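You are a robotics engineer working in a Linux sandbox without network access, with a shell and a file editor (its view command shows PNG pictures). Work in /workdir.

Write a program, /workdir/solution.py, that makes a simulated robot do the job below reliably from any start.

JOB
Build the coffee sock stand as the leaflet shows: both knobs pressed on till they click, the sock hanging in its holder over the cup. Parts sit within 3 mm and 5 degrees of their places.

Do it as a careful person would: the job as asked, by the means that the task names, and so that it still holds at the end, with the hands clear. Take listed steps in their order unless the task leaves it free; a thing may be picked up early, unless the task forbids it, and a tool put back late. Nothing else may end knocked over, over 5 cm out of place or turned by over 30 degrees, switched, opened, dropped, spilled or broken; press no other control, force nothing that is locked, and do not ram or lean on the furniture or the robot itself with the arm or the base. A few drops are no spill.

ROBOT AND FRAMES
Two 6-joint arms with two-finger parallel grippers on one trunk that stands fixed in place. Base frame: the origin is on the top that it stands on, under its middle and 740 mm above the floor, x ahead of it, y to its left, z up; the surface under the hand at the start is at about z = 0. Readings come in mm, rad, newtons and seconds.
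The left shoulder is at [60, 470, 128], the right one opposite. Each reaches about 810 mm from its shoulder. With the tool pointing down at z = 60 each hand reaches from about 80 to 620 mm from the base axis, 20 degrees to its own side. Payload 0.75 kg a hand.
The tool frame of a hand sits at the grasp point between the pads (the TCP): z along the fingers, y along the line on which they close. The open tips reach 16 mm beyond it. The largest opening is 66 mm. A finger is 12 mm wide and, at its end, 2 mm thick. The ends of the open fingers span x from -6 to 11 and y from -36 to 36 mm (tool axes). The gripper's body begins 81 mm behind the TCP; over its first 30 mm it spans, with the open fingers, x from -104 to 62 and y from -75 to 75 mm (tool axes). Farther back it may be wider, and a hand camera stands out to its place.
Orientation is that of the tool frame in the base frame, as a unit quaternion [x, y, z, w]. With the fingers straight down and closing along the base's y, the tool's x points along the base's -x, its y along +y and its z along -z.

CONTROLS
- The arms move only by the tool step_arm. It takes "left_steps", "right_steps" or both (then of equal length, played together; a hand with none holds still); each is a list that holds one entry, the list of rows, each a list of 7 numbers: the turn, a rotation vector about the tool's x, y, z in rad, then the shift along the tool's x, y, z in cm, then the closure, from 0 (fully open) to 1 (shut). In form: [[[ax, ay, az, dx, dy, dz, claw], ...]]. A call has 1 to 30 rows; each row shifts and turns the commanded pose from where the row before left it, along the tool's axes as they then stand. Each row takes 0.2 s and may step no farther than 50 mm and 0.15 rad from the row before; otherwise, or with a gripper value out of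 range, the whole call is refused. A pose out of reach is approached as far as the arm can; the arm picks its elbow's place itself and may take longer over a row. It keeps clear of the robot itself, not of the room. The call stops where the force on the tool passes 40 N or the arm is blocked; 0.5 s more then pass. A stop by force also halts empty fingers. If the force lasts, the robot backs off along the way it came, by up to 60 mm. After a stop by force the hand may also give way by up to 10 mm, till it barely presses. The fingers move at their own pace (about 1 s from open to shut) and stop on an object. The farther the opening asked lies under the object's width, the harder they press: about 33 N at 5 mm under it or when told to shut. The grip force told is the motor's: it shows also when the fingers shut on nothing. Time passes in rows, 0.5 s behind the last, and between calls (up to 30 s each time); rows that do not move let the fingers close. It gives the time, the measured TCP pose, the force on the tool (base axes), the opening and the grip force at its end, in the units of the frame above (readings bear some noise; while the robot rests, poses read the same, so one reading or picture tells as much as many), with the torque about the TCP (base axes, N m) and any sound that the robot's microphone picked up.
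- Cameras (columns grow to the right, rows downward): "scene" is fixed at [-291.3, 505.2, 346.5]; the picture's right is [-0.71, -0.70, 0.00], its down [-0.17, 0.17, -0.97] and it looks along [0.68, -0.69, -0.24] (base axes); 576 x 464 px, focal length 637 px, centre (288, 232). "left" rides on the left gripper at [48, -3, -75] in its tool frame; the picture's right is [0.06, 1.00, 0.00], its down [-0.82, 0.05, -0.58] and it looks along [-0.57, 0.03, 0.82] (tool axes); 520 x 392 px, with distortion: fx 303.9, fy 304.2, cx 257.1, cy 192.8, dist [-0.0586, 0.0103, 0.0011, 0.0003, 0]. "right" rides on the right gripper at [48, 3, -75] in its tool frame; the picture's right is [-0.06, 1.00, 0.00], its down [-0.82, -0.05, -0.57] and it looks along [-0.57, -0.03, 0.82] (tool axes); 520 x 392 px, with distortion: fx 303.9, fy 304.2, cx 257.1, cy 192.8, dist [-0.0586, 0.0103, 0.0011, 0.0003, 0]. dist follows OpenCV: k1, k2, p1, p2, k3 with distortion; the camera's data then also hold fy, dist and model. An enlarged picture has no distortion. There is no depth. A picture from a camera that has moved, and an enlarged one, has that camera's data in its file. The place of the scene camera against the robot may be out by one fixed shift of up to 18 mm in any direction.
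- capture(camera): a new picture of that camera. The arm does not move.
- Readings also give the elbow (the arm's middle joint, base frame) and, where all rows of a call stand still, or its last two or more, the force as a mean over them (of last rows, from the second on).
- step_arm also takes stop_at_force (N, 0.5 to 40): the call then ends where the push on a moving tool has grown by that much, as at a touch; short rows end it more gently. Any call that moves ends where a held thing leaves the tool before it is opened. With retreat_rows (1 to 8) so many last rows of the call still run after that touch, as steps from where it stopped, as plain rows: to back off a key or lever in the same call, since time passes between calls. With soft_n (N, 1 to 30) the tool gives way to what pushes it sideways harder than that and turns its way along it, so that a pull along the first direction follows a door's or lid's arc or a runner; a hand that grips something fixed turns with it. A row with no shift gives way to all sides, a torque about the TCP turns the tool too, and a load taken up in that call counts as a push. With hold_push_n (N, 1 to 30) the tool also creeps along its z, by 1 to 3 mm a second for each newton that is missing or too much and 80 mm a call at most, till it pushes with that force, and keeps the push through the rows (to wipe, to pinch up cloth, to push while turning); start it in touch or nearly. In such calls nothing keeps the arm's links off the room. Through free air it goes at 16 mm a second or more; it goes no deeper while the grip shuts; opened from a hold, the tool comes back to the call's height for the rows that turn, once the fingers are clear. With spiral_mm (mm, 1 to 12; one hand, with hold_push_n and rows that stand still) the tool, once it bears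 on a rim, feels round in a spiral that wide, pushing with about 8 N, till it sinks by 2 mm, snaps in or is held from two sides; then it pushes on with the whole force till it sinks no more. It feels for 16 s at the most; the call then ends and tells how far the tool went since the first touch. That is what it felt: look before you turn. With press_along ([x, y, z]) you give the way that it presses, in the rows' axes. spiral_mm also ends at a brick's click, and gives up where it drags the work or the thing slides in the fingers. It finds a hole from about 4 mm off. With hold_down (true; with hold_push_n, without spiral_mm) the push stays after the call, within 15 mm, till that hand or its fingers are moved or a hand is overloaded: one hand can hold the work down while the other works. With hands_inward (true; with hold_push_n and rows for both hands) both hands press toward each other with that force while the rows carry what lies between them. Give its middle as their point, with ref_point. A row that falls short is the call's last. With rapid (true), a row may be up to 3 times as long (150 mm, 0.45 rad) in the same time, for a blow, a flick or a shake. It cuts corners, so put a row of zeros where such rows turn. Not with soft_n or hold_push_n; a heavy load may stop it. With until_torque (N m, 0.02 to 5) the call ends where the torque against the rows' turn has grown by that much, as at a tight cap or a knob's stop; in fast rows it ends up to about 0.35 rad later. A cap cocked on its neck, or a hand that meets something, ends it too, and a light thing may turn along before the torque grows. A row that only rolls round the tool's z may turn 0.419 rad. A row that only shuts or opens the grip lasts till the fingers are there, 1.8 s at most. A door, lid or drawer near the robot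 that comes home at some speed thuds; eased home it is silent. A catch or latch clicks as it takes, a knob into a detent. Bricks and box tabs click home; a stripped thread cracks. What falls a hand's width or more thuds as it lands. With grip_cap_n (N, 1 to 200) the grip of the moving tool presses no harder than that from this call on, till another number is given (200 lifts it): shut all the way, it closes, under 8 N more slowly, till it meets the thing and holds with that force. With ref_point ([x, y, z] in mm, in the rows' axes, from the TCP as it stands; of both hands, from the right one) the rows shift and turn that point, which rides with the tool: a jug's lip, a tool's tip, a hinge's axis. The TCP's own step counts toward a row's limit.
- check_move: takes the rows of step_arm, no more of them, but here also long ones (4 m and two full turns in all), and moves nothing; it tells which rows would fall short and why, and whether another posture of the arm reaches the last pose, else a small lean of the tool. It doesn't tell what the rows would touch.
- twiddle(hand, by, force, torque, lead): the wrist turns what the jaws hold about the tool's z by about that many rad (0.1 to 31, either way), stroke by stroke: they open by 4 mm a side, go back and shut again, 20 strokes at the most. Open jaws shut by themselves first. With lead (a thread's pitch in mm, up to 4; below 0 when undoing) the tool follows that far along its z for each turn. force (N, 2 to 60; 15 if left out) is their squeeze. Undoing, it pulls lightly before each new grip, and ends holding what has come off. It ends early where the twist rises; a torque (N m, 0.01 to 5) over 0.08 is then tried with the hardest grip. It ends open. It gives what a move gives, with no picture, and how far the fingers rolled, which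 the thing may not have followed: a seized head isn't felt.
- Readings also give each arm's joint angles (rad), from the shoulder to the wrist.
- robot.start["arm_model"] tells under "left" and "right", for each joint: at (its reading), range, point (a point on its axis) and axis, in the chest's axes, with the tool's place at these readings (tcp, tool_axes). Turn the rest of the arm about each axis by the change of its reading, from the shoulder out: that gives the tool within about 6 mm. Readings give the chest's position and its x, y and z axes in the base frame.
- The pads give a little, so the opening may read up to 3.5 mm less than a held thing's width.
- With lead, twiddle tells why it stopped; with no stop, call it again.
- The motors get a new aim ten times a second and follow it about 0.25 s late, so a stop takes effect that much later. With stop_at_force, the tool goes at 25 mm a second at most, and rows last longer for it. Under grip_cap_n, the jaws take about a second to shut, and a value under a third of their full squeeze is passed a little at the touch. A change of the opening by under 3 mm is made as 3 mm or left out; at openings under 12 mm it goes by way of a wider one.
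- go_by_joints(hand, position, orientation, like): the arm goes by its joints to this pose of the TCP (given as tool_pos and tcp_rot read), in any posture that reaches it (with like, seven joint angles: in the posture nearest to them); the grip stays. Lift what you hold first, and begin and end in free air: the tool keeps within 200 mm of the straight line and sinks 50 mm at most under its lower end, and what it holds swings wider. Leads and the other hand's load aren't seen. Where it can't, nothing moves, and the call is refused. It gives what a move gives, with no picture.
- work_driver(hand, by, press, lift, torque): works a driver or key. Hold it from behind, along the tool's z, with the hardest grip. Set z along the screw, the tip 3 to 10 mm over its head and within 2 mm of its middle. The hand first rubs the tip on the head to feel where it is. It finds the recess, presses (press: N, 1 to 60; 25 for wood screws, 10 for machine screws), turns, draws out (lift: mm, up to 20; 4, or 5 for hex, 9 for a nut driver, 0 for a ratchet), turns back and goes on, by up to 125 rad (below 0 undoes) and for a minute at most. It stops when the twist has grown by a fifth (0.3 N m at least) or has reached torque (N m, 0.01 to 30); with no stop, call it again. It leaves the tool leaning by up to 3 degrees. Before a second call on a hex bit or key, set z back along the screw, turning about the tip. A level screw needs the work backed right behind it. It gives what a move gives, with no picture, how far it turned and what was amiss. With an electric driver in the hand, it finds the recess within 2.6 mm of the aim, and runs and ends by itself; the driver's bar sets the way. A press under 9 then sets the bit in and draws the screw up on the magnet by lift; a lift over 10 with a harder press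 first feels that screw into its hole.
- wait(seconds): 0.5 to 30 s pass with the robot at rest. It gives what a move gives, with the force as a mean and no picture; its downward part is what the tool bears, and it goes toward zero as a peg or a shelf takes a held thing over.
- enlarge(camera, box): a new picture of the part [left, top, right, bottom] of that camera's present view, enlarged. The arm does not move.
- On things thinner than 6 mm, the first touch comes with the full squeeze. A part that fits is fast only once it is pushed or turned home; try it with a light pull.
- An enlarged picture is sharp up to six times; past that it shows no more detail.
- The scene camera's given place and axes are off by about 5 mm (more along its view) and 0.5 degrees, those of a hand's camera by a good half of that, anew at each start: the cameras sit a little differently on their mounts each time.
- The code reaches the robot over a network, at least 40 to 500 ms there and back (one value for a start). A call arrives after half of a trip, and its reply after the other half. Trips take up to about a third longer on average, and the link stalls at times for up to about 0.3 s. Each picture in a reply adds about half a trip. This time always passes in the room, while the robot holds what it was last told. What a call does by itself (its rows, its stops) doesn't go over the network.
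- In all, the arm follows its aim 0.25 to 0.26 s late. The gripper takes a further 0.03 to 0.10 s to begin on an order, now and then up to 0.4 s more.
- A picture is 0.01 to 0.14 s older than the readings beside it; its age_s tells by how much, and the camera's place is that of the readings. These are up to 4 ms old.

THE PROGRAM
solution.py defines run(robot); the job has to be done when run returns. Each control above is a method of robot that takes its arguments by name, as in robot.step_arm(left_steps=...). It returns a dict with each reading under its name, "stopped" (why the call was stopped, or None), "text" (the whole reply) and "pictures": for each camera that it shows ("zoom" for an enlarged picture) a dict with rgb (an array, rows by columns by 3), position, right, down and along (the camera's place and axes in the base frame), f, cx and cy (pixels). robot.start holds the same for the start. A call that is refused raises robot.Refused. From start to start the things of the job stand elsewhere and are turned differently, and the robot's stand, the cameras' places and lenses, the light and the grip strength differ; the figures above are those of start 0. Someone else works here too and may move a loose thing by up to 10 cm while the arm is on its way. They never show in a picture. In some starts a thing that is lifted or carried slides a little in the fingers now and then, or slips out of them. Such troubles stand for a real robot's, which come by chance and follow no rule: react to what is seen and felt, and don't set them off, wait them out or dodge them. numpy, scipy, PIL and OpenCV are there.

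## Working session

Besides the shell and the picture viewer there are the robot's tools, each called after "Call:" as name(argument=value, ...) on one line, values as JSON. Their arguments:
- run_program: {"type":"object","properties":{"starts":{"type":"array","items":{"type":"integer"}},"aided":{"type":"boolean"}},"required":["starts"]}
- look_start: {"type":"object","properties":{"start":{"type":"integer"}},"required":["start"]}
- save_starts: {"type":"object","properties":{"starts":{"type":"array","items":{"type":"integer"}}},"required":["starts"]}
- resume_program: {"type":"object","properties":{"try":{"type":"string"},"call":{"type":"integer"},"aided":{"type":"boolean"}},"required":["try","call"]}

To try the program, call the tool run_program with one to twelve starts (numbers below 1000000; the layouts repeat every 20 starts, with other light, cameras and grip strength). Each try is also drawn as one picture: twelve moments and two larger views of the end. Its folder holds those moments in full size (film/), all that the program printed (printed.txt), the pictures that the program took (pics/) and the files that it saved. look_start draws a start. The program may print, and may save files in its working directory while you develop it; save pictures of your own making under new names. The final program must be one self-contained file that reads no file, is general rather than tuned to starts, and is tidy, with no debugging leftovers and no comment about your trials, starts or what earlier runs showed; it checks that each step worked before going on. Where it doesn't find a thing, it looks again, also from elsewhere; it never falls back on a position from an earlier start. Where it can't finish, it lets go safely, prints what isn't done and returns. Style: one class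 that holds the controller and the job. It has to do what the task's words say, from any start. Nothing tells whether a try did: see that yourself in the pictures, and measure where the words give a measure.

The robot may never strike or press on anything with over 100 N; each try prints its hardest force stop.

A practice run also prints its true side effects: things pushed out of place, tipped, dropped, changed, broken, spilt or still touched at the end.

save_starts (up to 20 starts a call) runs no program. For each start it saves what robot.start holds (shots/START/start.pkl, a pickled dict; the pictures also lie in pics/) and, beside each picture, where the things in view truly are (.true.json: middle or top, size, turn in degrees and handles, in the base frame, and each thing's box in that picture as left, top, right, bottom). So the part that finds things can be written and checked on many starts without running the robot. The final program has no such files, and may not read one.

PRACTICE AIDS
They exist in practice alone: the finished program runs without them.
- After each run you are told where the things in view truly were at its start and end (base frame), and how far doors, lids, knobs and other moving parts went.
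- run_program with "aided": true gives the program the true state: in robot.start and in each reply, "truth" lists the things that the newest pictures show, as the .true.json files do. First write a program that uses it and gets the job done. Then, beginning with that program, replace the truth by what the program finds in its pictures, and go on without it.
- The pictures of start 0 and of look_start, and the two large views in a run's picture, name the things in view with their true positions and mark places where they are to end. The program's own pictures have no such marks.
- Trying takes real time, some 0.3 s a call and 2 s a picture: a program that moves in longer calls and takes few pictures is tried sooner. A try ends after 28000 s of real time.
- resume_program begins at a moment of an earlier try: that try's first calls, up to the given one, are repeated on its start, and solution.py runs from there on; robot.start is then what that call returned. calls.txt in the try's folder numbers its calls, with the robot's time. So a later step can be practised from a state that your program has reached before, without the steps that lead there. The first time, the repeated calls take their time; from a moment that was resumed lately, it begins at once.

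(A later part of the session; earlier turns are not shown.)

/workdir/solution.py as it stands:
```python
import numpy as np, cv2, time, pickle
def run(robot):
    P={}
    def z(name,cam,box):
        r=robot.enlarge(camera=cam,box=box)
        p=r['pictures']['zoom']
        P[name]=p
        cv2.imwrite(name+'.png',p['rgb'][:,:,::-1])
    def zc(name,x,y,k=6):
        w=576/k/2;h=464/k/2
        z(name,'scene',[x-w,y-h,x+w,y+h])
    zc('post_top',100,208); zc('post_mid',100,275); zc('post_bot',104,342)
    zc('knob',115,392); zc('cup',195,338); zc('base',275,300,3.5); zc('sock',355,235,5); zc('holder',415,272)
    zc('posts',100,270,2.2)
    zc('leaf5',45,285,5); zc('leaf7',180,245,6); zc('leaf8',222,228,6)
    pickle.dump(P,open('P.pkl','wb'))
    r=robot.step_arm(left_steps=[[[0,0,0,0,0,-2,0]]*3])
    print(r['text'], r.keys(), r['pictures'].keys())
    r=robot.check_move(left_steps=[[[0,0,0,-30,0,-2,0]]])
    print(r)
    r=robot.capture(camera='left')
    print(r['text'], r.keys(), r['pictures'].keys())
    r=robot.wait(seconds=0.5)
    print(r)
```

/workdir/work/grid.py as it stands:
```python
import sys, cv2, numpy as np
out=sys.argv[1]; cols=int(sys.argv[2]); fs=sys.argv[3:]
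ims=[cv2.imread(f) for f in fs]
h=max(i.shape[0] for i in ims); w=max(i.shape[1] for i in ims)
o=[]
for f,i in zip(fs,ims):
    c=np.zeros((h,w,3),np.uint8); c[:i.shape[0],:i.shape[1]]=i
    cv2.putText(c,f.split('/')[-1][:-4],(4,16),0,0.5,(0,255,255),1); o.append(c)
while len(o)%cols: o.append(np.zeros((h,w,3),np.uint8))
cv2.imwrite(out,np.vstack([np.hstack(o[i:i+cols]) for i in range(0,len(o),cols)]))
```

View /workdir/work/g.png

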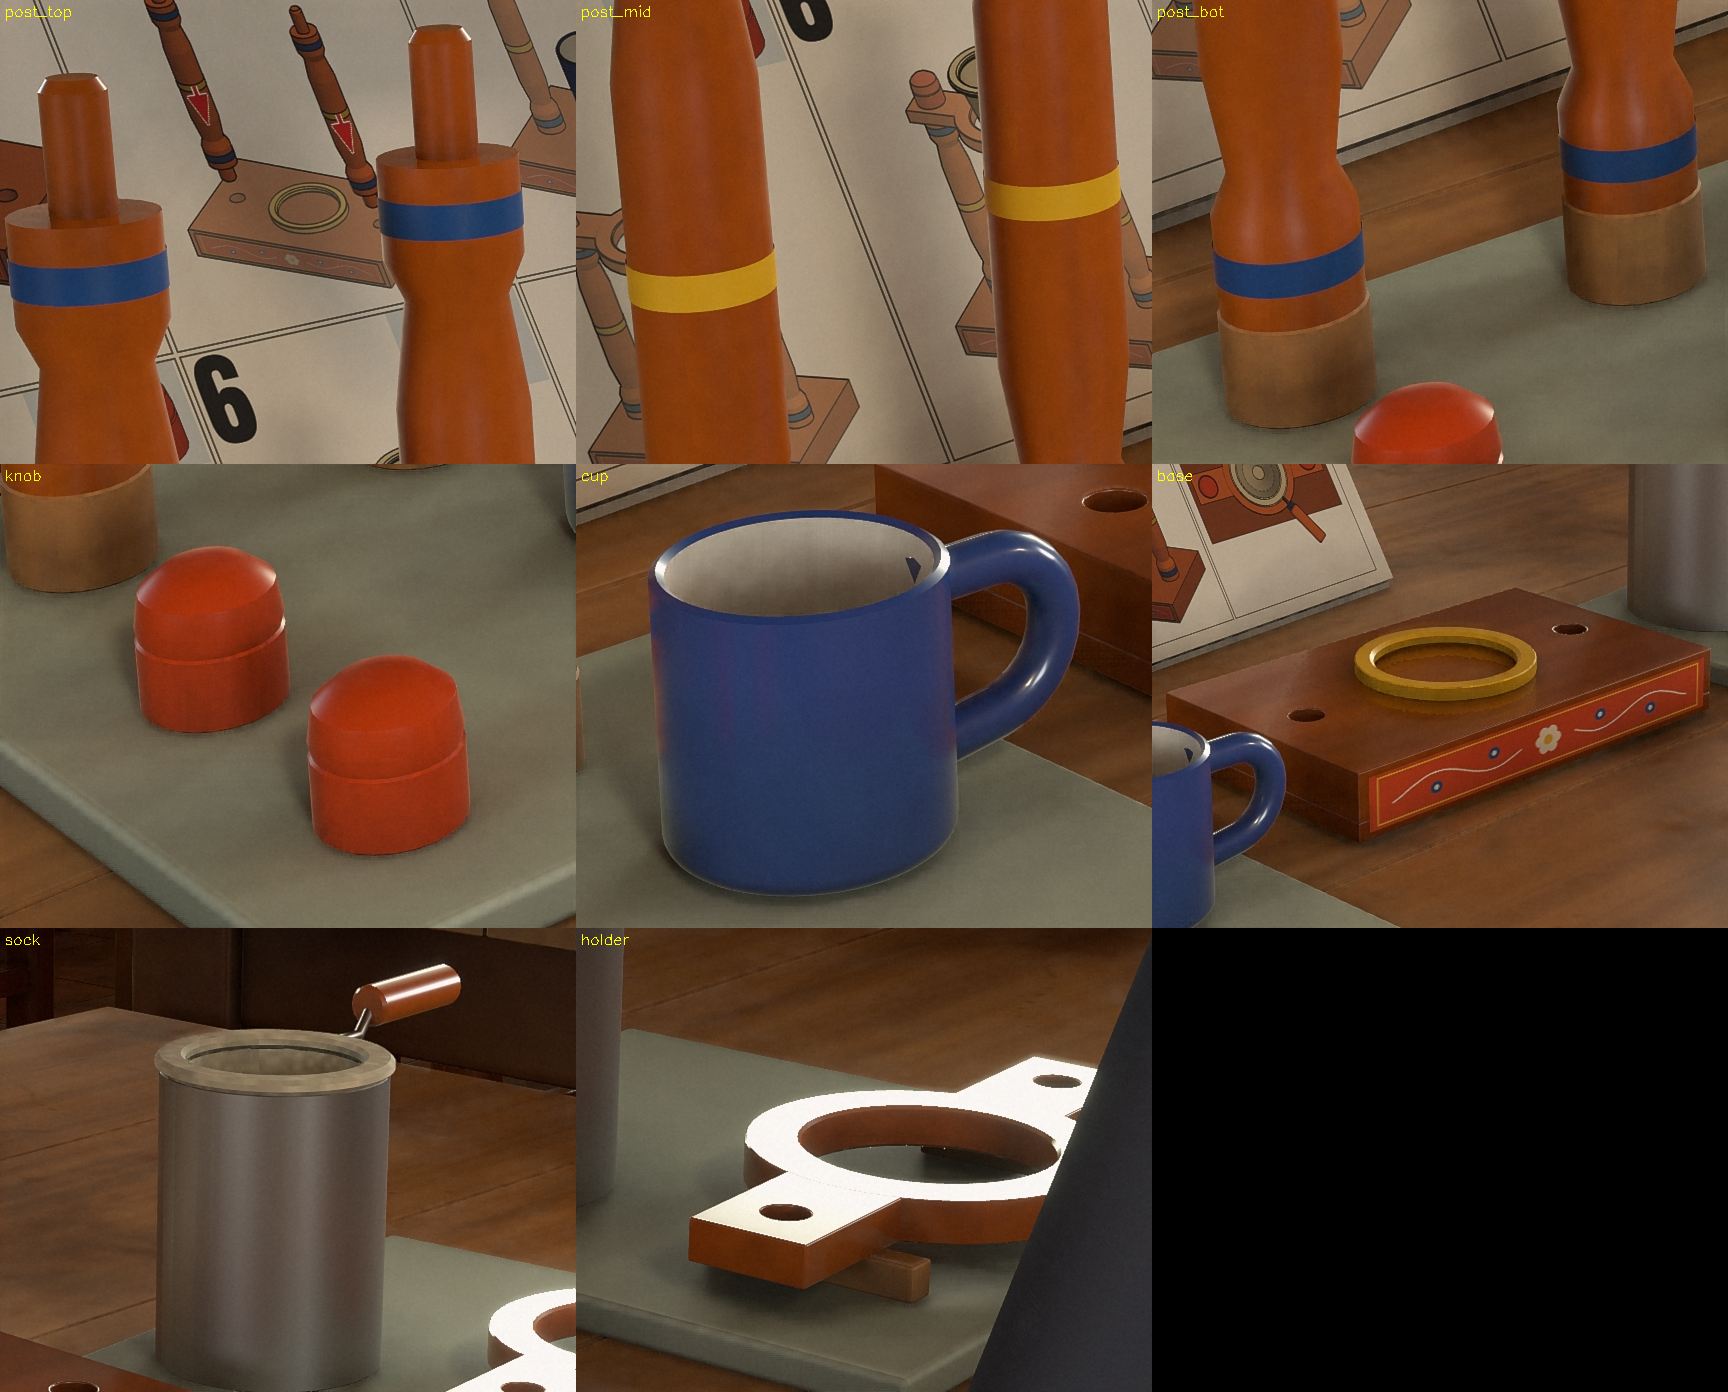

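```bash
cd /workdir; cat > work/mini.py <<'E'
import numpy as np, cv2, time, pickle
from scipy.spatial.transform import Rotation as Rot
np.set_printoptions(precision=2,suppress=True,linewidth=200)
def tool_R(az,pitch,roll=0):
    az,pitch,roll=np.radians([az,pitch,roll])
    z=np.array([np.cos(az)*np.cos(pitch),np.sin(az)*np.cos(pitch),-np.sin(pitch)])
    y=np.array([-np.sin(az),np.cos(az),0])
    return np.column_stack([np.cross(y,z),y,z])@Rot.from_rotvec([0,0,roll]).as_matrix()
class Mini:
    def __init__(s,robot):
        s.r=robot; s.last=robot.start; s.log=[]
        s.cmd={h:s.meas(h) for h in('left','right')}; s.claw={'left':0,'right':0}
    def meas(s,h):
        return Rot.from_quat(s.last[h+'_tcp_rot']).as_matrix(),np.array(s.last[h+'_tool_pos'],float)
    def rows(s,h,R,p,step=30,astep=0.12,n=None):
        R0,p0=s.cmd[h]; p=np.array(p,float)
        w=Rot.from_matrix(R0.T@R).as_rotvec()
        n=n or int(max(1,np.ceil(np.linalg.norm(p-p0)/step),np.ceil(np.linalg.norm(w)/astep)))
        rows=[];Rc=R0
        for i in range(n):
            rows.append([*map(float,w/n),*map(float,Rc.T@(p-p0)/n/10),s.claw[h]])
            Rc=Rc@Rot.from_rotvec(w/n).as_matrix()
        return rows
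    def move(s,h,R,p,step=30,n=None,hold=0,quiet=False,**kw):
        R=s.cmd[h][0] if R is None else R
        rows=s.rows(h,R,p,step,n=n)+[[0]*6+[s.claw[h]]]*hold
        for i in range(0,len(rows),30):
            s.last=s.r.step_arm(**{h+'_steps':[rows[i:i+30]]},**kw)
            if s.last['stopped']: print('STOP',s.last['stopped'],s.last['text']); break
        s.cmd[h]=(R,np.array(p,float))
        if not quiet: s.show(h)
    def show(s,h):
        Rm,pm=s.meas(h);R,p=s.cmd[h]
        print(h,'t',s.last['time_s'],'cmd',p,'err',pm-p,'rot',np.degrees(Rot.from_matrix(Rm@R.T).as_rotvec()),'F',s.last[h+'_contact_force'],'q',s.last[h+'_joint angles'],'w',s.last[h+'_gripper_width'])
    def pic(s,cam,name=None,box=None):
        r=s.r.capture(camera=cam) if box is None else s.r.enlarge(camera=cam,box=[float(b) for b in box])
        p=r['pictures'][cam if box is None else 'zoom']
        s.log.append(dict(name=name,cam=cam,pic=p,state={k:v for k,v in s.last.items() if k not in('pictures','text')},truth=r.get('truth'),box=box))
        if name: cv2.imwrite(name+'.png',p['rgb'][:,:,::-1])
        return p
    def save(s): pickle.dump(s.log,open('log.pkl','wb'))
E
cat work/mini.py > solution.py; cat >> solution.py <<'E'
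def run(robot):
    m=Mini(robot)
    for h in('left','right'):
        m.move(h,None,m.cmd[h][1]+[0,0,1e-3])
    print(m.last['text'],m.last.keys(),m.last['pictures'].keys())
    m.move('left',None,m.cmd['left'][1]+[0,0,1e-3])
    m.move('left',None,m.cmd['left'][1]+[-40,50,50])
    m.move('left',tool_R(-40,90),[230,250,320])
    for i in range(3): m.move('left',None,m.cmd['left'][1]+[0,0,1e-3])
    for d in ([1,0,0],[-1,0,0],[0,0,1],[0,0,-1]):
        for i in range(8): m.move('left',None,m.cmd['left'][1]+np.array(d)*1.5)
    m.pic('left','l1')
    print(robot.check_move(left_steps=[[[0,0,0,-60,0,-2,0]]]))
    r=robot.capture(camera='left'); print(r['text'],r.keys())
    m.move('right',tool_R(45,90),[200,-250,280]); m.pic('right','r1')
    m.move('right',tool_R(45,45),[280,-150,200]); m.pic('right','r2'); m.pic('scene','s2')
    m.move('right',tool_R(45,10),[330,-100,200]); m.pic('right','r3'); m.pic('scene','s3')
    m.save()
E
```

```text
(no output)
```

Call:
run_program(starts=[0])

```text
start 0: the program ran to its end; ended at 46 s after 51 calls; force stops 0; side effects: none; picture: runs/005_start0/film.png
truly, at the start (base frame, mm): sock stand base middle [334.0, -108.0, 18.0], turned -91.0 degrees; turned post middle [350.0, 195.0, 121.0], turned -90.0 degrees; turned post middle [350.0, 120.0, 121.0], turned -90.0 degrees; sock holder middle [236.0, -350.0, 26.0], turned -86.0 degrees; coffee sock middle [350.0, -330.0, 71.0], turned -86.0 degrees; little enamel cup middle [276.0, 79.0, 39.0], turned -95.0 degrees; post knob middle [225.0, 205.0, 24.0], turned -90.0 degrees; post knob middle [283.0, 205.0, 24.0], turned -90.0 degrees; post board middle [290.0, 140.0, 15.0], turned -90.0 degrees; sock board middle [291.0, -346.0, 55.0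], turned -86.0 degrees; sock stand leaflet middle [576.0, -15.0, 133.0], turned -85.0 degrees
truly, at the end (base frame, mm): sock stand base middle [334.0, -108.0, 18.0], turned -91.0 degrees; turned post middle [350.0, 195.0, 121.0], turned -90.0 degrees; turned post middle [350.0, 120.0, 121.0], turned -90.0 degrees; sock holder middle [236.0, -350.0, 26.0], turned -86.0 degrees; coffee sock middle [350.0, -330.0, 71.0], turned -86.0 degrees; little enamel cup middle [276.0, 79.0, 39.0], turned -95.0 degrees; post knob middle [225.0, 205.0, 24.0], turned -90.0 degrees; post knob middle [283.0, 205.0, 24.0], turned -90.0 degrees; sock stand leaflet middle [576.0, -15.0, 133.0], turned -85.0 degrees; post board middle [290.0, 140.0, 15.0], turned -90.0 degrees; sock board middle [291.0, -346.0, 55.0], turned -86.0 degrees
0.225, 0.0, 1.482, 0.0, 1.883, 0.213] w 65.9
left t 29.2 cmd [230.  250.  330.5] err [-0.9  1.3 -2.3] rot [-0.15 -0.07  0.01] F [-1.2, 1.2, -6.0] q [0.913, -0.225, 0.0, 1.477, 0.0, 1.888, 0.213] w 65.9
left t 30.1 cmd [230. 250. 332.] err [-1.2  1.6 -2.2] rot [-0.15 -0.07  0.01] F [-0.4, 1.9, -5.3] q [0.913, -0.225, 0.0, 1.471, 0.0, 1.894, 0.213] w 65.9
left t 30.9 cmd [230.  250.  330.5] err [-1.2  1.6 -0.6] rot [-0.15 -0.07  0.01] F [-1.5, 2.4, -5.5] q [0.913, -0.225, 0.0, 1.47, 0.0, 1.894, 0.213] w 65.9
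left t 31.8 cmd [230. 250. 329.] err [-1.2  1.6  0.9] rot [-0.15 -0.07  0.01] F [1.8, -3.3, 3.8] q [0.913, -0.225, 0.0, 1.47, 0.0, 1.894, 0.213] w 65.9
left t 32.8 cmd [230.  250.  327.5] err [-1.   1.1  0.7] rot [-0.15 -0.07  0.01] F [2.9, -4.0, 5.4] q [0.913, -0.225, 0.0, 1.477, 0.0, 1.887, 0.213] w 65.9
left t 33.9 cmd [230. 250. 326.] err [-0.7  0.5  0.7] rot [-0.15 -0.07  0.01] F [2.6, -3.9, 4.0] q [0.913, -0.225, 0.0, 1.482, 0.0, 1.881, 0.215] w 65.9
left t 34.8 cmd [230.  250.  324.5] err [-0.4  0.2  1.1] rot [-0.29 -0.14  0.01] F [2.5, -3.9, 5.6] q [0.913, -0.225, 0.0, 1.485, 0.0, 1.876, 0.215] w 65.9
left t 35.7 cmd [230. 250. 323.] err [ 0.2 -0.1  0.8] rot [-0.15 -0.07  0.01] F [1.6, -4.2, 5.1] q [0.913, -0.225, 0.0, 1.492, 0.0, 1.871, 0.215] w 65.9
left t 36.6 cmd [230.  250.  321.5] err [0.3 0.3 0.6] rot [-0.04 -0.11  0.01] F [3.4, -4.5, 5.2] q [0.911, -0.225, 0.0, 1.497, 0.0, 1.869, 0.213] w 65.9
left t 37.5 cmd [230. 250. 320.] err [ 0.5 -0.3 -1. ] rot [0.04 0.11 0.01] F [4.0, -3.9, 5.2] q [0.911, -0.225, 0.0, 1.508, 0.0, 1.861, 0.213] w 65.9
{'stopped': None, 'text': 'left hand would fall short: row 1 (row 1: joint 5 at its end (1 is at the shoulder); short by 421.0 mm and 0.0 rad; no clear posture reaches the last pose from here)', 'left hand would fall short': 'row 1 (row 1: joint 5 at its end (1 is at the shoulder); short by 421.0 mm and 0.0 rad; no clear posture reaches the last pose from here)', 'pictures': {}}
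taken dict_keys(['stopped', 'text', 'taken', 'pictures'])
right t 40.6 cmd [ 200. -250.  280.] err [ 2.6  3.5 -1.8] rot [ 0.09 -0.21 -0.08] F [4.7, 4.3, 3.4] q [1.005, -0.3, 0.0, 1.717, -0.003, 1.723, 0.22] w 65.9
right t 43.0 cmd [ 280. -150.  200.] err [ 0.6 -1.1  7.7] rot [ 0.33 -0.24 -0.4 ] F [0.7, -0.6, 4.0] q [1.072, -0.323, 0.0, 2.175, -0.401, 0.555, 0.557] w 65.9
right t 45.6 cmd [ 330. -100.  200.] err [-0.8  0.4  7.7] rot [ 0.4  -0.25  0.22] F [0.5, 0.9, 3.6] q [1.056, -0.086, 0.0, 2.347, -2.641, 0.576, 2.758] w 65.9
```

```bash
cd /workdir; d=runs/005_start0; cat $d/printed.txt | cut -c1-230; python3 work/grid.py work/g.png 3 $d/l1.png $d/r1.png $d/r2.png $d/s2.png $d/r3.png $d/s3.png
```

```text
left t 0.8 cmd [348.5  66.8 252.2] err [ 0.2  0.3 -0.5] rot [ 0.11 -0.   -0.  ] F [5.7, -7.4, 6.3] q [0.949, 0.607, 0.0, 0.583, -0.002, 1.965, 0.948] w 65.9
right t 1.7 cmd [ 349.2 -230.1  253.5] err [ 0.1  0.1 -0. ] rot [0. 0. 0.] F [-1.5, 0.5, -0.2] q [0.691, 0.07, 0.0, 1.401, 0.002, 1.686, 0.691] w 65.9
time_s: 1.7
left_tool_pos: [348.7, 67.1, 251.7]
left_tcp_rot: [0.001, 1.0, 0.007, -0.004]
left_contact_force: [5.5, -7.4, 5.9]
left_mean force: [5.44, -7.37, 5.81]
left_wrist_torque: [0.12, 0.17, -0.02]
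left_gripper_width: 65.9
left_gripper_force: 0.1
left_joint angles: [0.949, 0.607, 0.0, 0.583, -0.002, 1.965, 0.948]
left_elbow: [188.0, 290.9, 339.9]
right_tool_pos: [349.3, -230.0, 253.5]
right_tcp_rot: [0.0, 1.0, -0.005, -0.006]
right_contact_force: [-1.5, 0.5, -0.2]
right_mean force: [-0.9, -0.43, -0.88]
right_wrist_torque: [0.07, -0.13, -0.03]
right_gripper_width: 65.9
right_gripper_force: 0.2
right_joint angles: [0.691, 0.07, 0.0, 1.401, 0.002, 1.686, 0.691]
right_elbow: [122.0, -418.9, 423.0]
right joints allow a turn about the tool's z of: [2.269, -3.665]
chest position: [-0.1, 0.0, 127.9]
chest axes: [[1.0, 0.0, 0.0], [0.0, 1.0, 0.0], [0.0, 0.0, 1.0]] dict_keys(['stopped', 'text', 'time_s', 'left_tool_pos', 'left_tcp_rot', 'left_contact_force', 'left_mean force', 'left_wrist_torque', 'left_gripper_width', 'left_gri
left t 2.6 cmd [348.5  66.8 252.2] err [ 0.2  0.3 -0.5] rot [ 0.11 -0.   -0.  ] F [5.0, -7.0, 6.0] q [0.949, 0.607, 0.0, 0.583, -0.002, 1.965, 0.948] w 65.9
left t 3.9 cmd [308.5 116.8 302.2] err [ 5.3 -4.7 -7.5] rot [ 0.46  0.23 -0.12] F [7.6, -9.9, 5.3] q [0.955, 0.368, 0.0, 0.834, -0.002, 1.963, 0.951] w 65.9
left t 5.8 cmd [230. 250. 320.] err [ 0.  -2.2 -2.3] rot [0.   0.   0.23] F [2.6, -4.5, 5.0] q [0.916, -0.222, 0.0, 1.51, 0.0, 1.855, 0.222] w 65.9
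left t 6.7 cmd [230. 250. 320.] err [-0.3 -1.5 -2.5] rot [0.04 0.11 0.12] F [3.2, -6.0, 5.3] q [0.916, -0.225, 0.0, 1.513, 0.0, 1.855, 0.22] w 65.9
left t 7.6 cmd [230. 250. 320.] err [-0.3 -1.5 -2.5] rot [0.04 0.11 0.12] F [3.5, -5.3, 5.3] q [0.916, -0.225, 0.0, 1.513, 0.0, 1.855, 0.22] w 65.9
left t 8.5 cmd [230. 250. 320.] err [-0.3 -1.5 -2.5] rot [0.04 0.11 0.12] F [3.7, -5.7, 4.3] q [0.916, -0.225, 0.0, 1.513, 0.0, 1.855, 0.22] w 65.9
left t 9.4 cmd [231.5 250.  320. ] err [-1.  -0.9 -2.5] rot [0.04 0.11 0.12] F [2.5, -4.2, 2.8] q [0.913, -0.225, 0.0, 1.513, 0.0, 1.855, 0.215] w 65.9
left t 10.3 cmd [233. 250. 320.] err [-1.5 -0.1 -2.4] rot [0.04 0.11 0.01] F [1.9, -2.9, -0.9] q [0.908, -0.225, 0.0, 1.513, 0.0, 1.855, 0.211] w 65.9
left t 11.2 cmd [234.5 250.  320. ] err [-1.7  0.8 -2.4] rot [0.04 0.11 0.12] F [1.2, -2.1, 0.0] q [0.902, -0.225, 0.0, 1.513, 0.0, 1.855, 0.206] w 65.9
left t 12.1 cmd [236. 250. 320.] err [-1.8  2.  -2.4] rot [0.04 0.11 0.12] F [-2.1, 0.1, -4.1] q [0.897, -0.225, 0.0, 1.513, 0.0, 1.855, 0.199] w 65.9
left t 13.0 cmd [237.5 250.  320. ] err [-2.8  2.4 -2.4] rot [0.04 0.11 0.12] F [-2.1, 0.4, -5.3] q [0.894, -0.225, 0.0, 1.513, 0.0, 1.855, 0.197] w 65.9
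left t 13.9 cmd [239. 250. 320.] err [-3.2  2.4 -0.7] rot [-0.15 -0.07  0.12] F [-0.8, 1.2, -3.8] q [0.89, -0.225, 0.0, 1.508, 0.0, 1.855, 0.194] w 65.9
left t 14.8 cmd [240.5 250.  320. ] err [-2.8  3.2  1.1] rot [-0.48 -0.31  0.12] F [-3.5, 2.5, -6.0] q [0.883, -0.225, 0.0, 1.501, 0.0, 1.855, 0.187] w 65.9
left t 15.7 cmd [242. 250. 320.] err [-3.7  3.4  2. ] rot [-0.63 -0.38  0.12] F [-3.5, 3.9, -6.5] q [0.881, -0.225, 0.0, 1.497, 0.0, 1.855, 0.183] w 65.9
left t 16.6 cmd [240.5 250.  320. ] err [-1.8  3.7  2.2] rot [-0.67 -0.49  0.12] F [-3.0, 3.9, -6.1] q [0.88, -0.225, 0.0, 1.497, 0.0, 1.855, 0.182] w 65.9
left t 17.5 cmd [239. 250. 320.] err [-0.8  3.3  2.2] rot [-0.67 -0.49  0.01] F [-2.1, 1.7, -2.3] q [0.881, -0.225, 0.0, 1.497, 0.0, 1.855, 0.183] w 65.9
left t 18.4 cmd [237.5 250.  320. ] err [-0.5  2.2  1.9] rot [-0.67 -0.49  0.01] F [0.4, 1.9, -2.0] q [0.888, -0.225, 0.0, 1.497, 0.0, 1.855, 0.19] w 65.9
left t 19.3 cmd [236. 250. 320.] err [0.1 1.5 2.2] rot [-0.67 -0.49  0.12] F [3.2, -1.9, 2.7] q [0.892, -0.225, 0.0, 1.497, 0.0, 1.855, 0.194] w 65.9
left t 20.2 cmd [234.5 250.  320. ] err [0.  0.3 2. ] rot [-0.67 -0.49  0.01] F [2.9, -0.8, 2.2] q [0.899, -0.225, 0.0, 1.497, 0.0, 1.855, 0.201] w 65.9
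left t 21.1 cmd [233. 250. 320.] err [0.2 0.  0.8] rot [-0.37 -0.35  0.01] F [3.6, -3.0, 4.2] q [0.904, -0.225, 0.0, 1.503, 0.0, 1.855, 0.204] w 65.9
left t 22.0 cmd [231.5 250.  320. ] err [ 0.7 -0.8  0.6] rot [-0.37 -0.35  0.01] F [3.3, -5.1, 4.2] q [0.908, -0.225, 0.0, 1.503, 0.0, 1.855, 0.209] w 65.9
left t 22.9 cmd [230. 250. 320.] err [ 1.7 -0.6 -0.7] rot [-0.15 -0.07  0.01] F [5.2, -5.3, 4.0] q [0.909, -0.225, 0.0, 1.508, 0.0, 1.855, 0.209] w 65.9
left t 23.8 cmd [230.  250.  321.5] err [ 0.7 -0.3 -2.3] rot [-0.04 -0.11  0.01] F [2.7, -3.4, 0.3] q [0.911, -0.225, 0.0, 1.508, 0.0, 1.859, 0.211] w 65.9
left t 24.7 cmd [230. 250. 323.] err [ 0.4  0.1 -3.8] rot [0.15 0.07 0.01] F [0.5, -0.4, -3.1] q [0.911, -0.225, 0.0, 1.508, 0.0, 1.862, 0.211] w 65.9
left t 25.6 cmd [230.  250.  324.5] err [-0.1  0.8 -3.6] rot [0.15 0.07 0.01] F [-1.3, 1.0, -4.6] q [0.911, -0.225, 0.0, 1.503, 0.0, 1.869, 0.213] w 65.9
left t 26.5 cmd [230. 250. 326.] err [-0.6  0.7 -4.5] rot [0.15 0.07 0.01] F [0.2, 2.0, -4.9] q [0.913, -0.225, 0.0, 1.499, 0.0, 1.873, 0.213] w 65.9
left t 27.4 cmd [230.  250.  327.5] err [-0.6  1.  -3.2] rot [0.   0.   0.01] F [-0.4, 1.9, -4.5] q [0.913, -0.225, 0.0, 1.491, 0.0, 1.878, 0.213] w 65.9
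left t 28.3 cmd [230. 250. 329.] err [-0.4  0.9 -2.4] rot [-0.15 -0.07  0.01] F [-0.2, 1.4, -5.2] q [0.913, -0.225, 0.0, 1.482, 0.0, 1.883, 0.213] w 65.9
left t 29.2 cmd [230.  250.  330.5] err [-0.9  1.3 -2.3] rot [-0.15 -0.07  0.01] F [-1.2, 1.2, -6.0] q [0.913, -0.225, 0.0, 1.477, 0.0, 1.888, 0.213] w 65.9
left t 30.1 cmd [230. 250. 332.] err [-1.2  1.6 -2.2] rot [-0.15 -0.07  0.01] F [-0.4, 1.9, -5.3] q [0.913, -0.225, 0.0, 1.471, 0.0, 1.894, 0.213] w 65.9
left t 30.9 cmd [230.  250.  330.5] err [-1.2  1.6 -0.6] rot [-0.15 -0.07  0.01] F [-1.5, 2.4, -5.5] q [0.913, -0.225, 0.0, 1.47, 0.0, 1.894, 0.213] w 65.9
left t 31.8 cmd [230. 250. 329.] err [-1.2  1.6  0.9] rot [-0.15 -0.07  0.01] F [1.8, -3.3, 3.8] q [0.913, -0.225, 0.0, 1.47, 0.0, 1.894, 0.213] w 65.9
left t 32.8 cmd [230.  250.  327.5] err [-1.   1.1  0.7] rot [-0.15 -0.07  0.01] F [2.9, -4.0, 5.4] q [0.913, -0.225, 0.0, 1.477, 0.0, 1.887, 0.213] w 65.9
left t 33.9 cmd [230. 250. 326.] err [-0.7  0.5  0.7] rot [-0.15 -0.07  0.01] F [2.6, -3.9, 4.0] q [0.913, -0.225, 0.0, 1.482, 0.0, 1.881, 0.215] w 65.9
left t 34.8 cmd [230.  250.  324.5] err [-0.4  0.2  1.1] rot [-0.29 -0.14  0.01] F [2.5, -3.9, 5.6] q [0.913, -0.225, 0.0, 1.485, 0.0, 1.876, 0.215] w 65.9
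left t 35.7 cmd [230. 250. 323.] err [ 0.2 -0.1  0.8] rot [-0.15 -0.07  0.01] F [1.6, -4.2, 5.1] q [0.913, -0.225, 0.0, 1.492, 0.0, 1.871, 0.215] w 65.9
left t 36.6 cmd [230.  250.  321.5] err [0.3 0.3 0.6] rot [-0.04 -0.11  0.01] F [3.4, -4.5, 5.2] q [0.911, -0.225, 0.0, 1.497, 0.0, 1.869, 0.213] w 65.9
left t 37.5 cmd [230. 250. 320.] err [ 0.5 -0.3 -1. ] rot [0.04 0.11 0.01] F [4.0, -3.9, 5.2] q [0.911, -0.225, 0.0, 1.508, 0.0, 1.861, 0.213] w 65.9
{'stopped': None, 'text': 'left hand would fall short: row 1 (row 1: joint 5 at its end (1 is at the shoulder); short by 421.0 mm and 0.0 rad; no clear posture reaches the last pose from here)', 'left hand would fall short': 'row 
taken dict_keys(['stopped', 'text', 'taken', 'pictures'])
right t 40.6 cmd [ 200. -250.  280.] err [ 2.6  3.5 -1.8] rot [ 0.09 -0.21 -0.08] F [4.7, 4.3, 3.4] q [1.005, -0.3, 0.0, 1.717, -0.003, 1.723, 0.22] w 65.9
right t 43.0 cmd [ 280. -150.  200.] err [ 0.6 -1.1  7.7] rot [ 0.33 -0.24 -0.4 ] F [0.7, -0.6, 4.0] q [1.072, -0.323, 0.0, 2.175, -0.401, 0.555, 0.557] w 65.9
right t 45.6 cmd [ 330. -100.  200.] err [-0.8  0.4  7.7] rot [ 0.4  -0.25  0.22] F [0.5, 0.9, 3.6] q [1.056, -0.086, 0.0, 2.347, -2.641, 0.576, 2.758] w 65.9
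```

View /workdir/work/g.png

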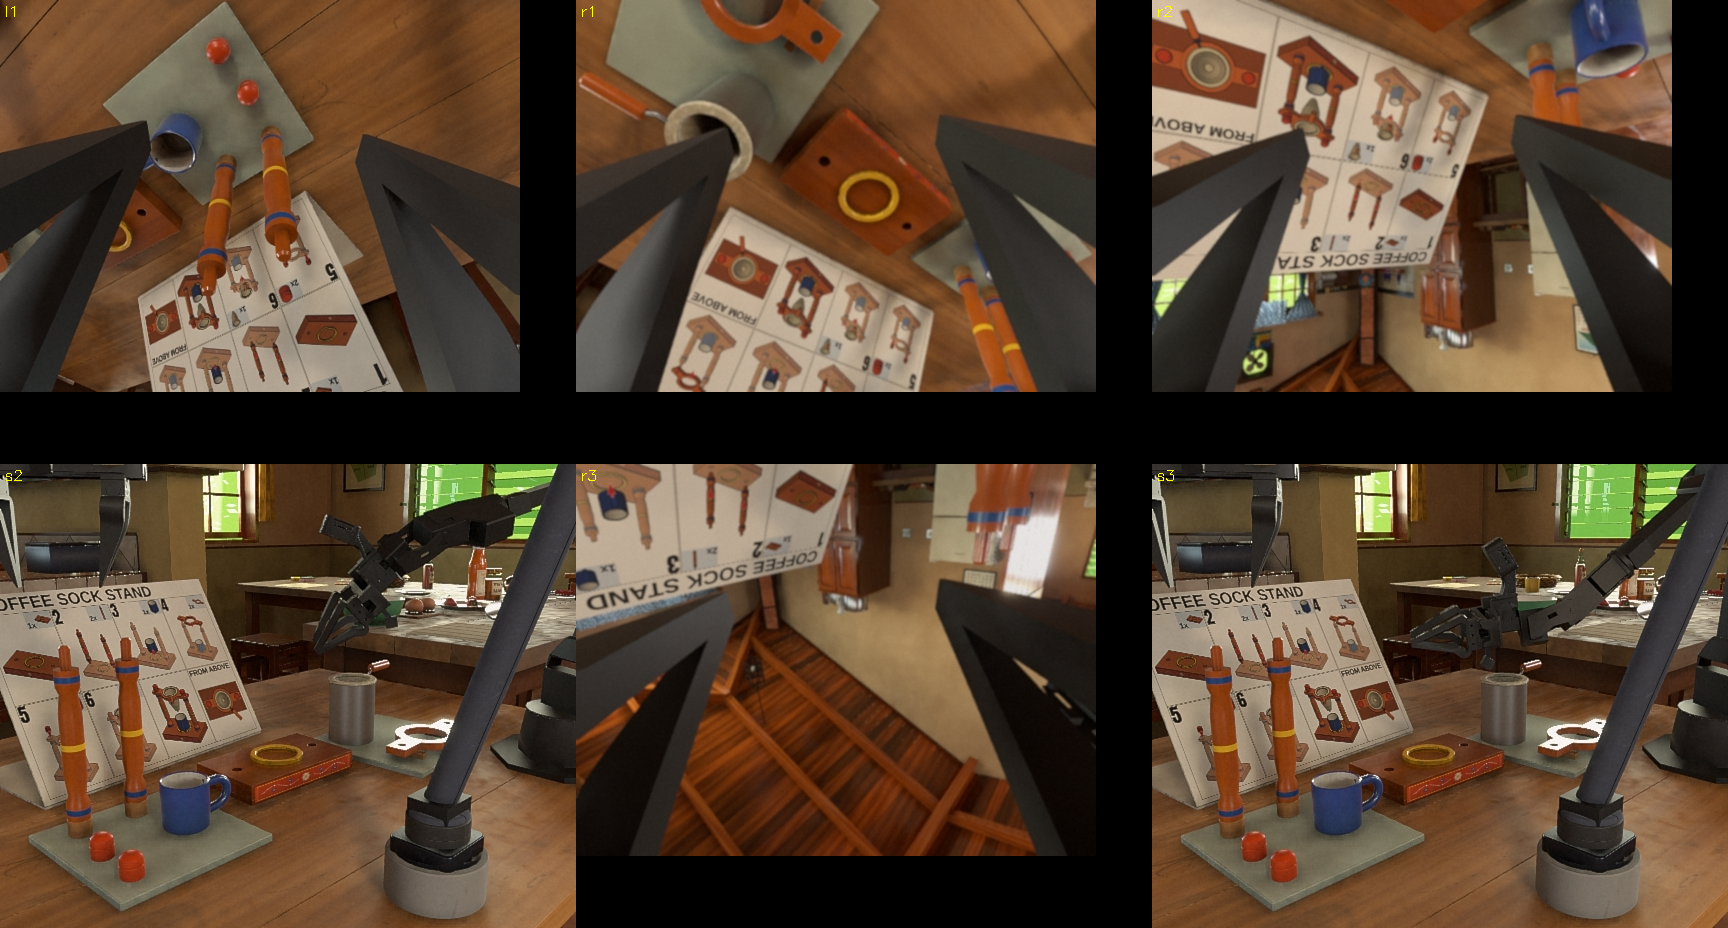

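```bash
cd /workdir; cat > work/meas.py <<'E'
import numpy as np, json, cv2
np.set_printoptions(precision=2,suppress=True)
def cam(f):
    j=json.load(open(f)); R=np.array([j['right'],j['down'],j['along']]).T
    return np.array(j['position']),R,j['f'],j['cx'],j['cy']
def ray(c,u,v):
    d=c[1]@[(u-c[3])/c[2],(v-c[4])/c[2],1]; return d/np.linalg.norm(d)
def rz(c,u,v,ax):
    d=ray(c,u,v); h=d[:2]; t=(np.array(ax)-c[0][:2])@h/(h@h); p=c[0]+t*d
    n=np.array([h[1],-h[0]])/np.linalg.norm(h)
    return np.array([(p[:2]-ax)@n,p[2]])
def onz(c,u,v,z):
    d=ray(c,u,v); return c[0]+d*(z-c[0][2])/d[2]
if __name__=='__main__':
    D='runs/004_start0/pics/'
    # rectified side views (r,z) at 10px/mm
    outs=[]
    for ids,ax,zr,rr in (([1,2,3],(350,195),(-5,250),30),([4],(225,205),(-15,60),30),([5],(276,79),(-15,90),80),([7],(350,-305),(-10,150),110)):
        k=6
        r,z=np.meshgrid(np.arange(-rr,rr,1/k),np.arange(zr[1],zr[0],-1/k))
        o=np.zeros(r.shape+(3,),np.uint8)
        for i in ids:
            c=cam(D+f'{i:03d}_zoom.json'); im=cv2.imread(D+f'{i:03d}_zoom.png')
            h=np.array(ax)-c[0][:2]; h=h/np.linalg.norm(h); n=np.array([h[1],-h[0]])
            X=np.dstack([ax[0]+r*n[0],ax[1]+r*n[1],z]); Y=(X-c[0])@c[1]
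            u=(Y[...,0]/Y[...,2]*c[2]+c[3]).astype('f');v=(Y[...,1]/Y[...,2]*c[2]+c[4]).astype('f')
            w=cv2.remap(im,u,v,1); ok=(u>1)&(u<574)&(v>1)&(v<462); o[ok]=w[ok]
        for zz in range(0,zr[1],10):
            y=int((zr[1]-zz)*k); cv2.line(o,(0,y),(20,y),(255,255,255)); cv2.putText(o,str(zz),(22,y+4),0,0.4,(255,255,255))
        outs.append(o)
    for i,o in enumerate(outs): cv2.imwrite(f'work/rect{i}.png',o)
E
python3 work/meas.py
```

```text
(no output)
```

View /workdir/work/rect0.png

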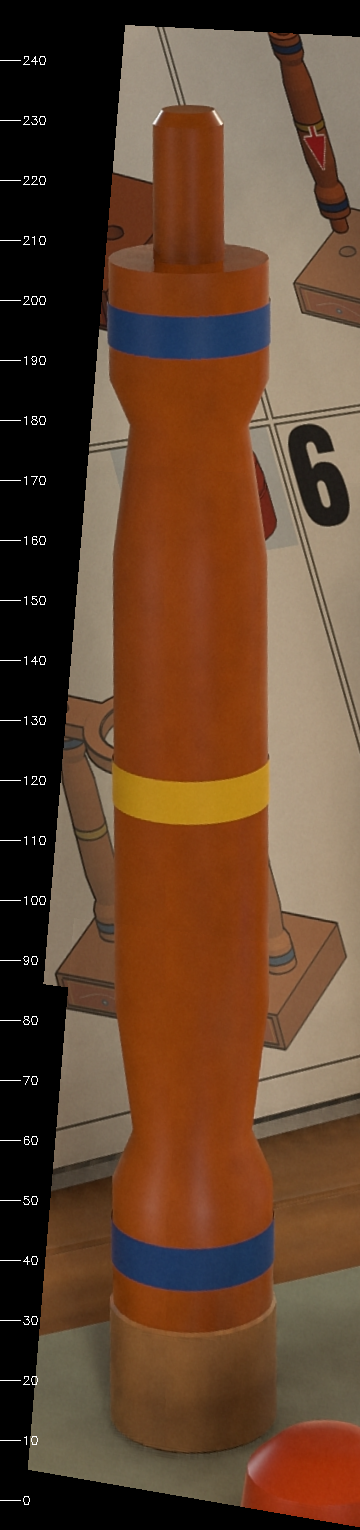

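```bash
cd /workdir; cat > work/meas2.py <<'E'
import sys; sys.path.insert(0,'work')
from meas import *
D='runs/003_start10/pics/'
def top(i,z,cen,yaw,w,h,k=5):
    c=cam(D+f'{i:03d}_zoom.json'); im=cv2.imread(D+f'{i:03d}_zoom.png')
    a,b=np.meshgrid(np.arange(-w,w,1/k),np.arange(h,-h,-1/k)); t=np.radians(yaw)
    X=np.dstack([cen[0]+a*np.cos(t)-b*np.sin(t),cen[1]+a*np.sin(t)+b*np.cos(t),a*0+z]); Y=(X-c[0])@c[1]
    u=(Y[...,0]/Y[...,2]*c[2]+c[3]).astype('f');v=(Y[...,1]/Y[...,2]*c[2]+c[4]).astype('f')
    return cv2.remap(im,u,v,cv2.INTER_CUBIC)
a=top(7,30,(273,-11),-29,125,85); b=top(6,32,(221,-289),-87,125,75)
cv2.imwrite('work/g.png',np.vstack([a,b]))
ims=[cv2.imread(f'work/rect{i}.png') for i in (1,2,3)]
H=max(i.shape[0] for i in ims)
cv2.imwrite('work/g2.png',np.vstack([np.pad(np.hstack([np.pad(i,((0,630-i.shape[0]),(0,0),(0,0))) for i in ims[:2]]),((0,0),(0,0),(0,0))),ims[2]]))
E
python3 work/meas2.py
```

```text
(no output)
```

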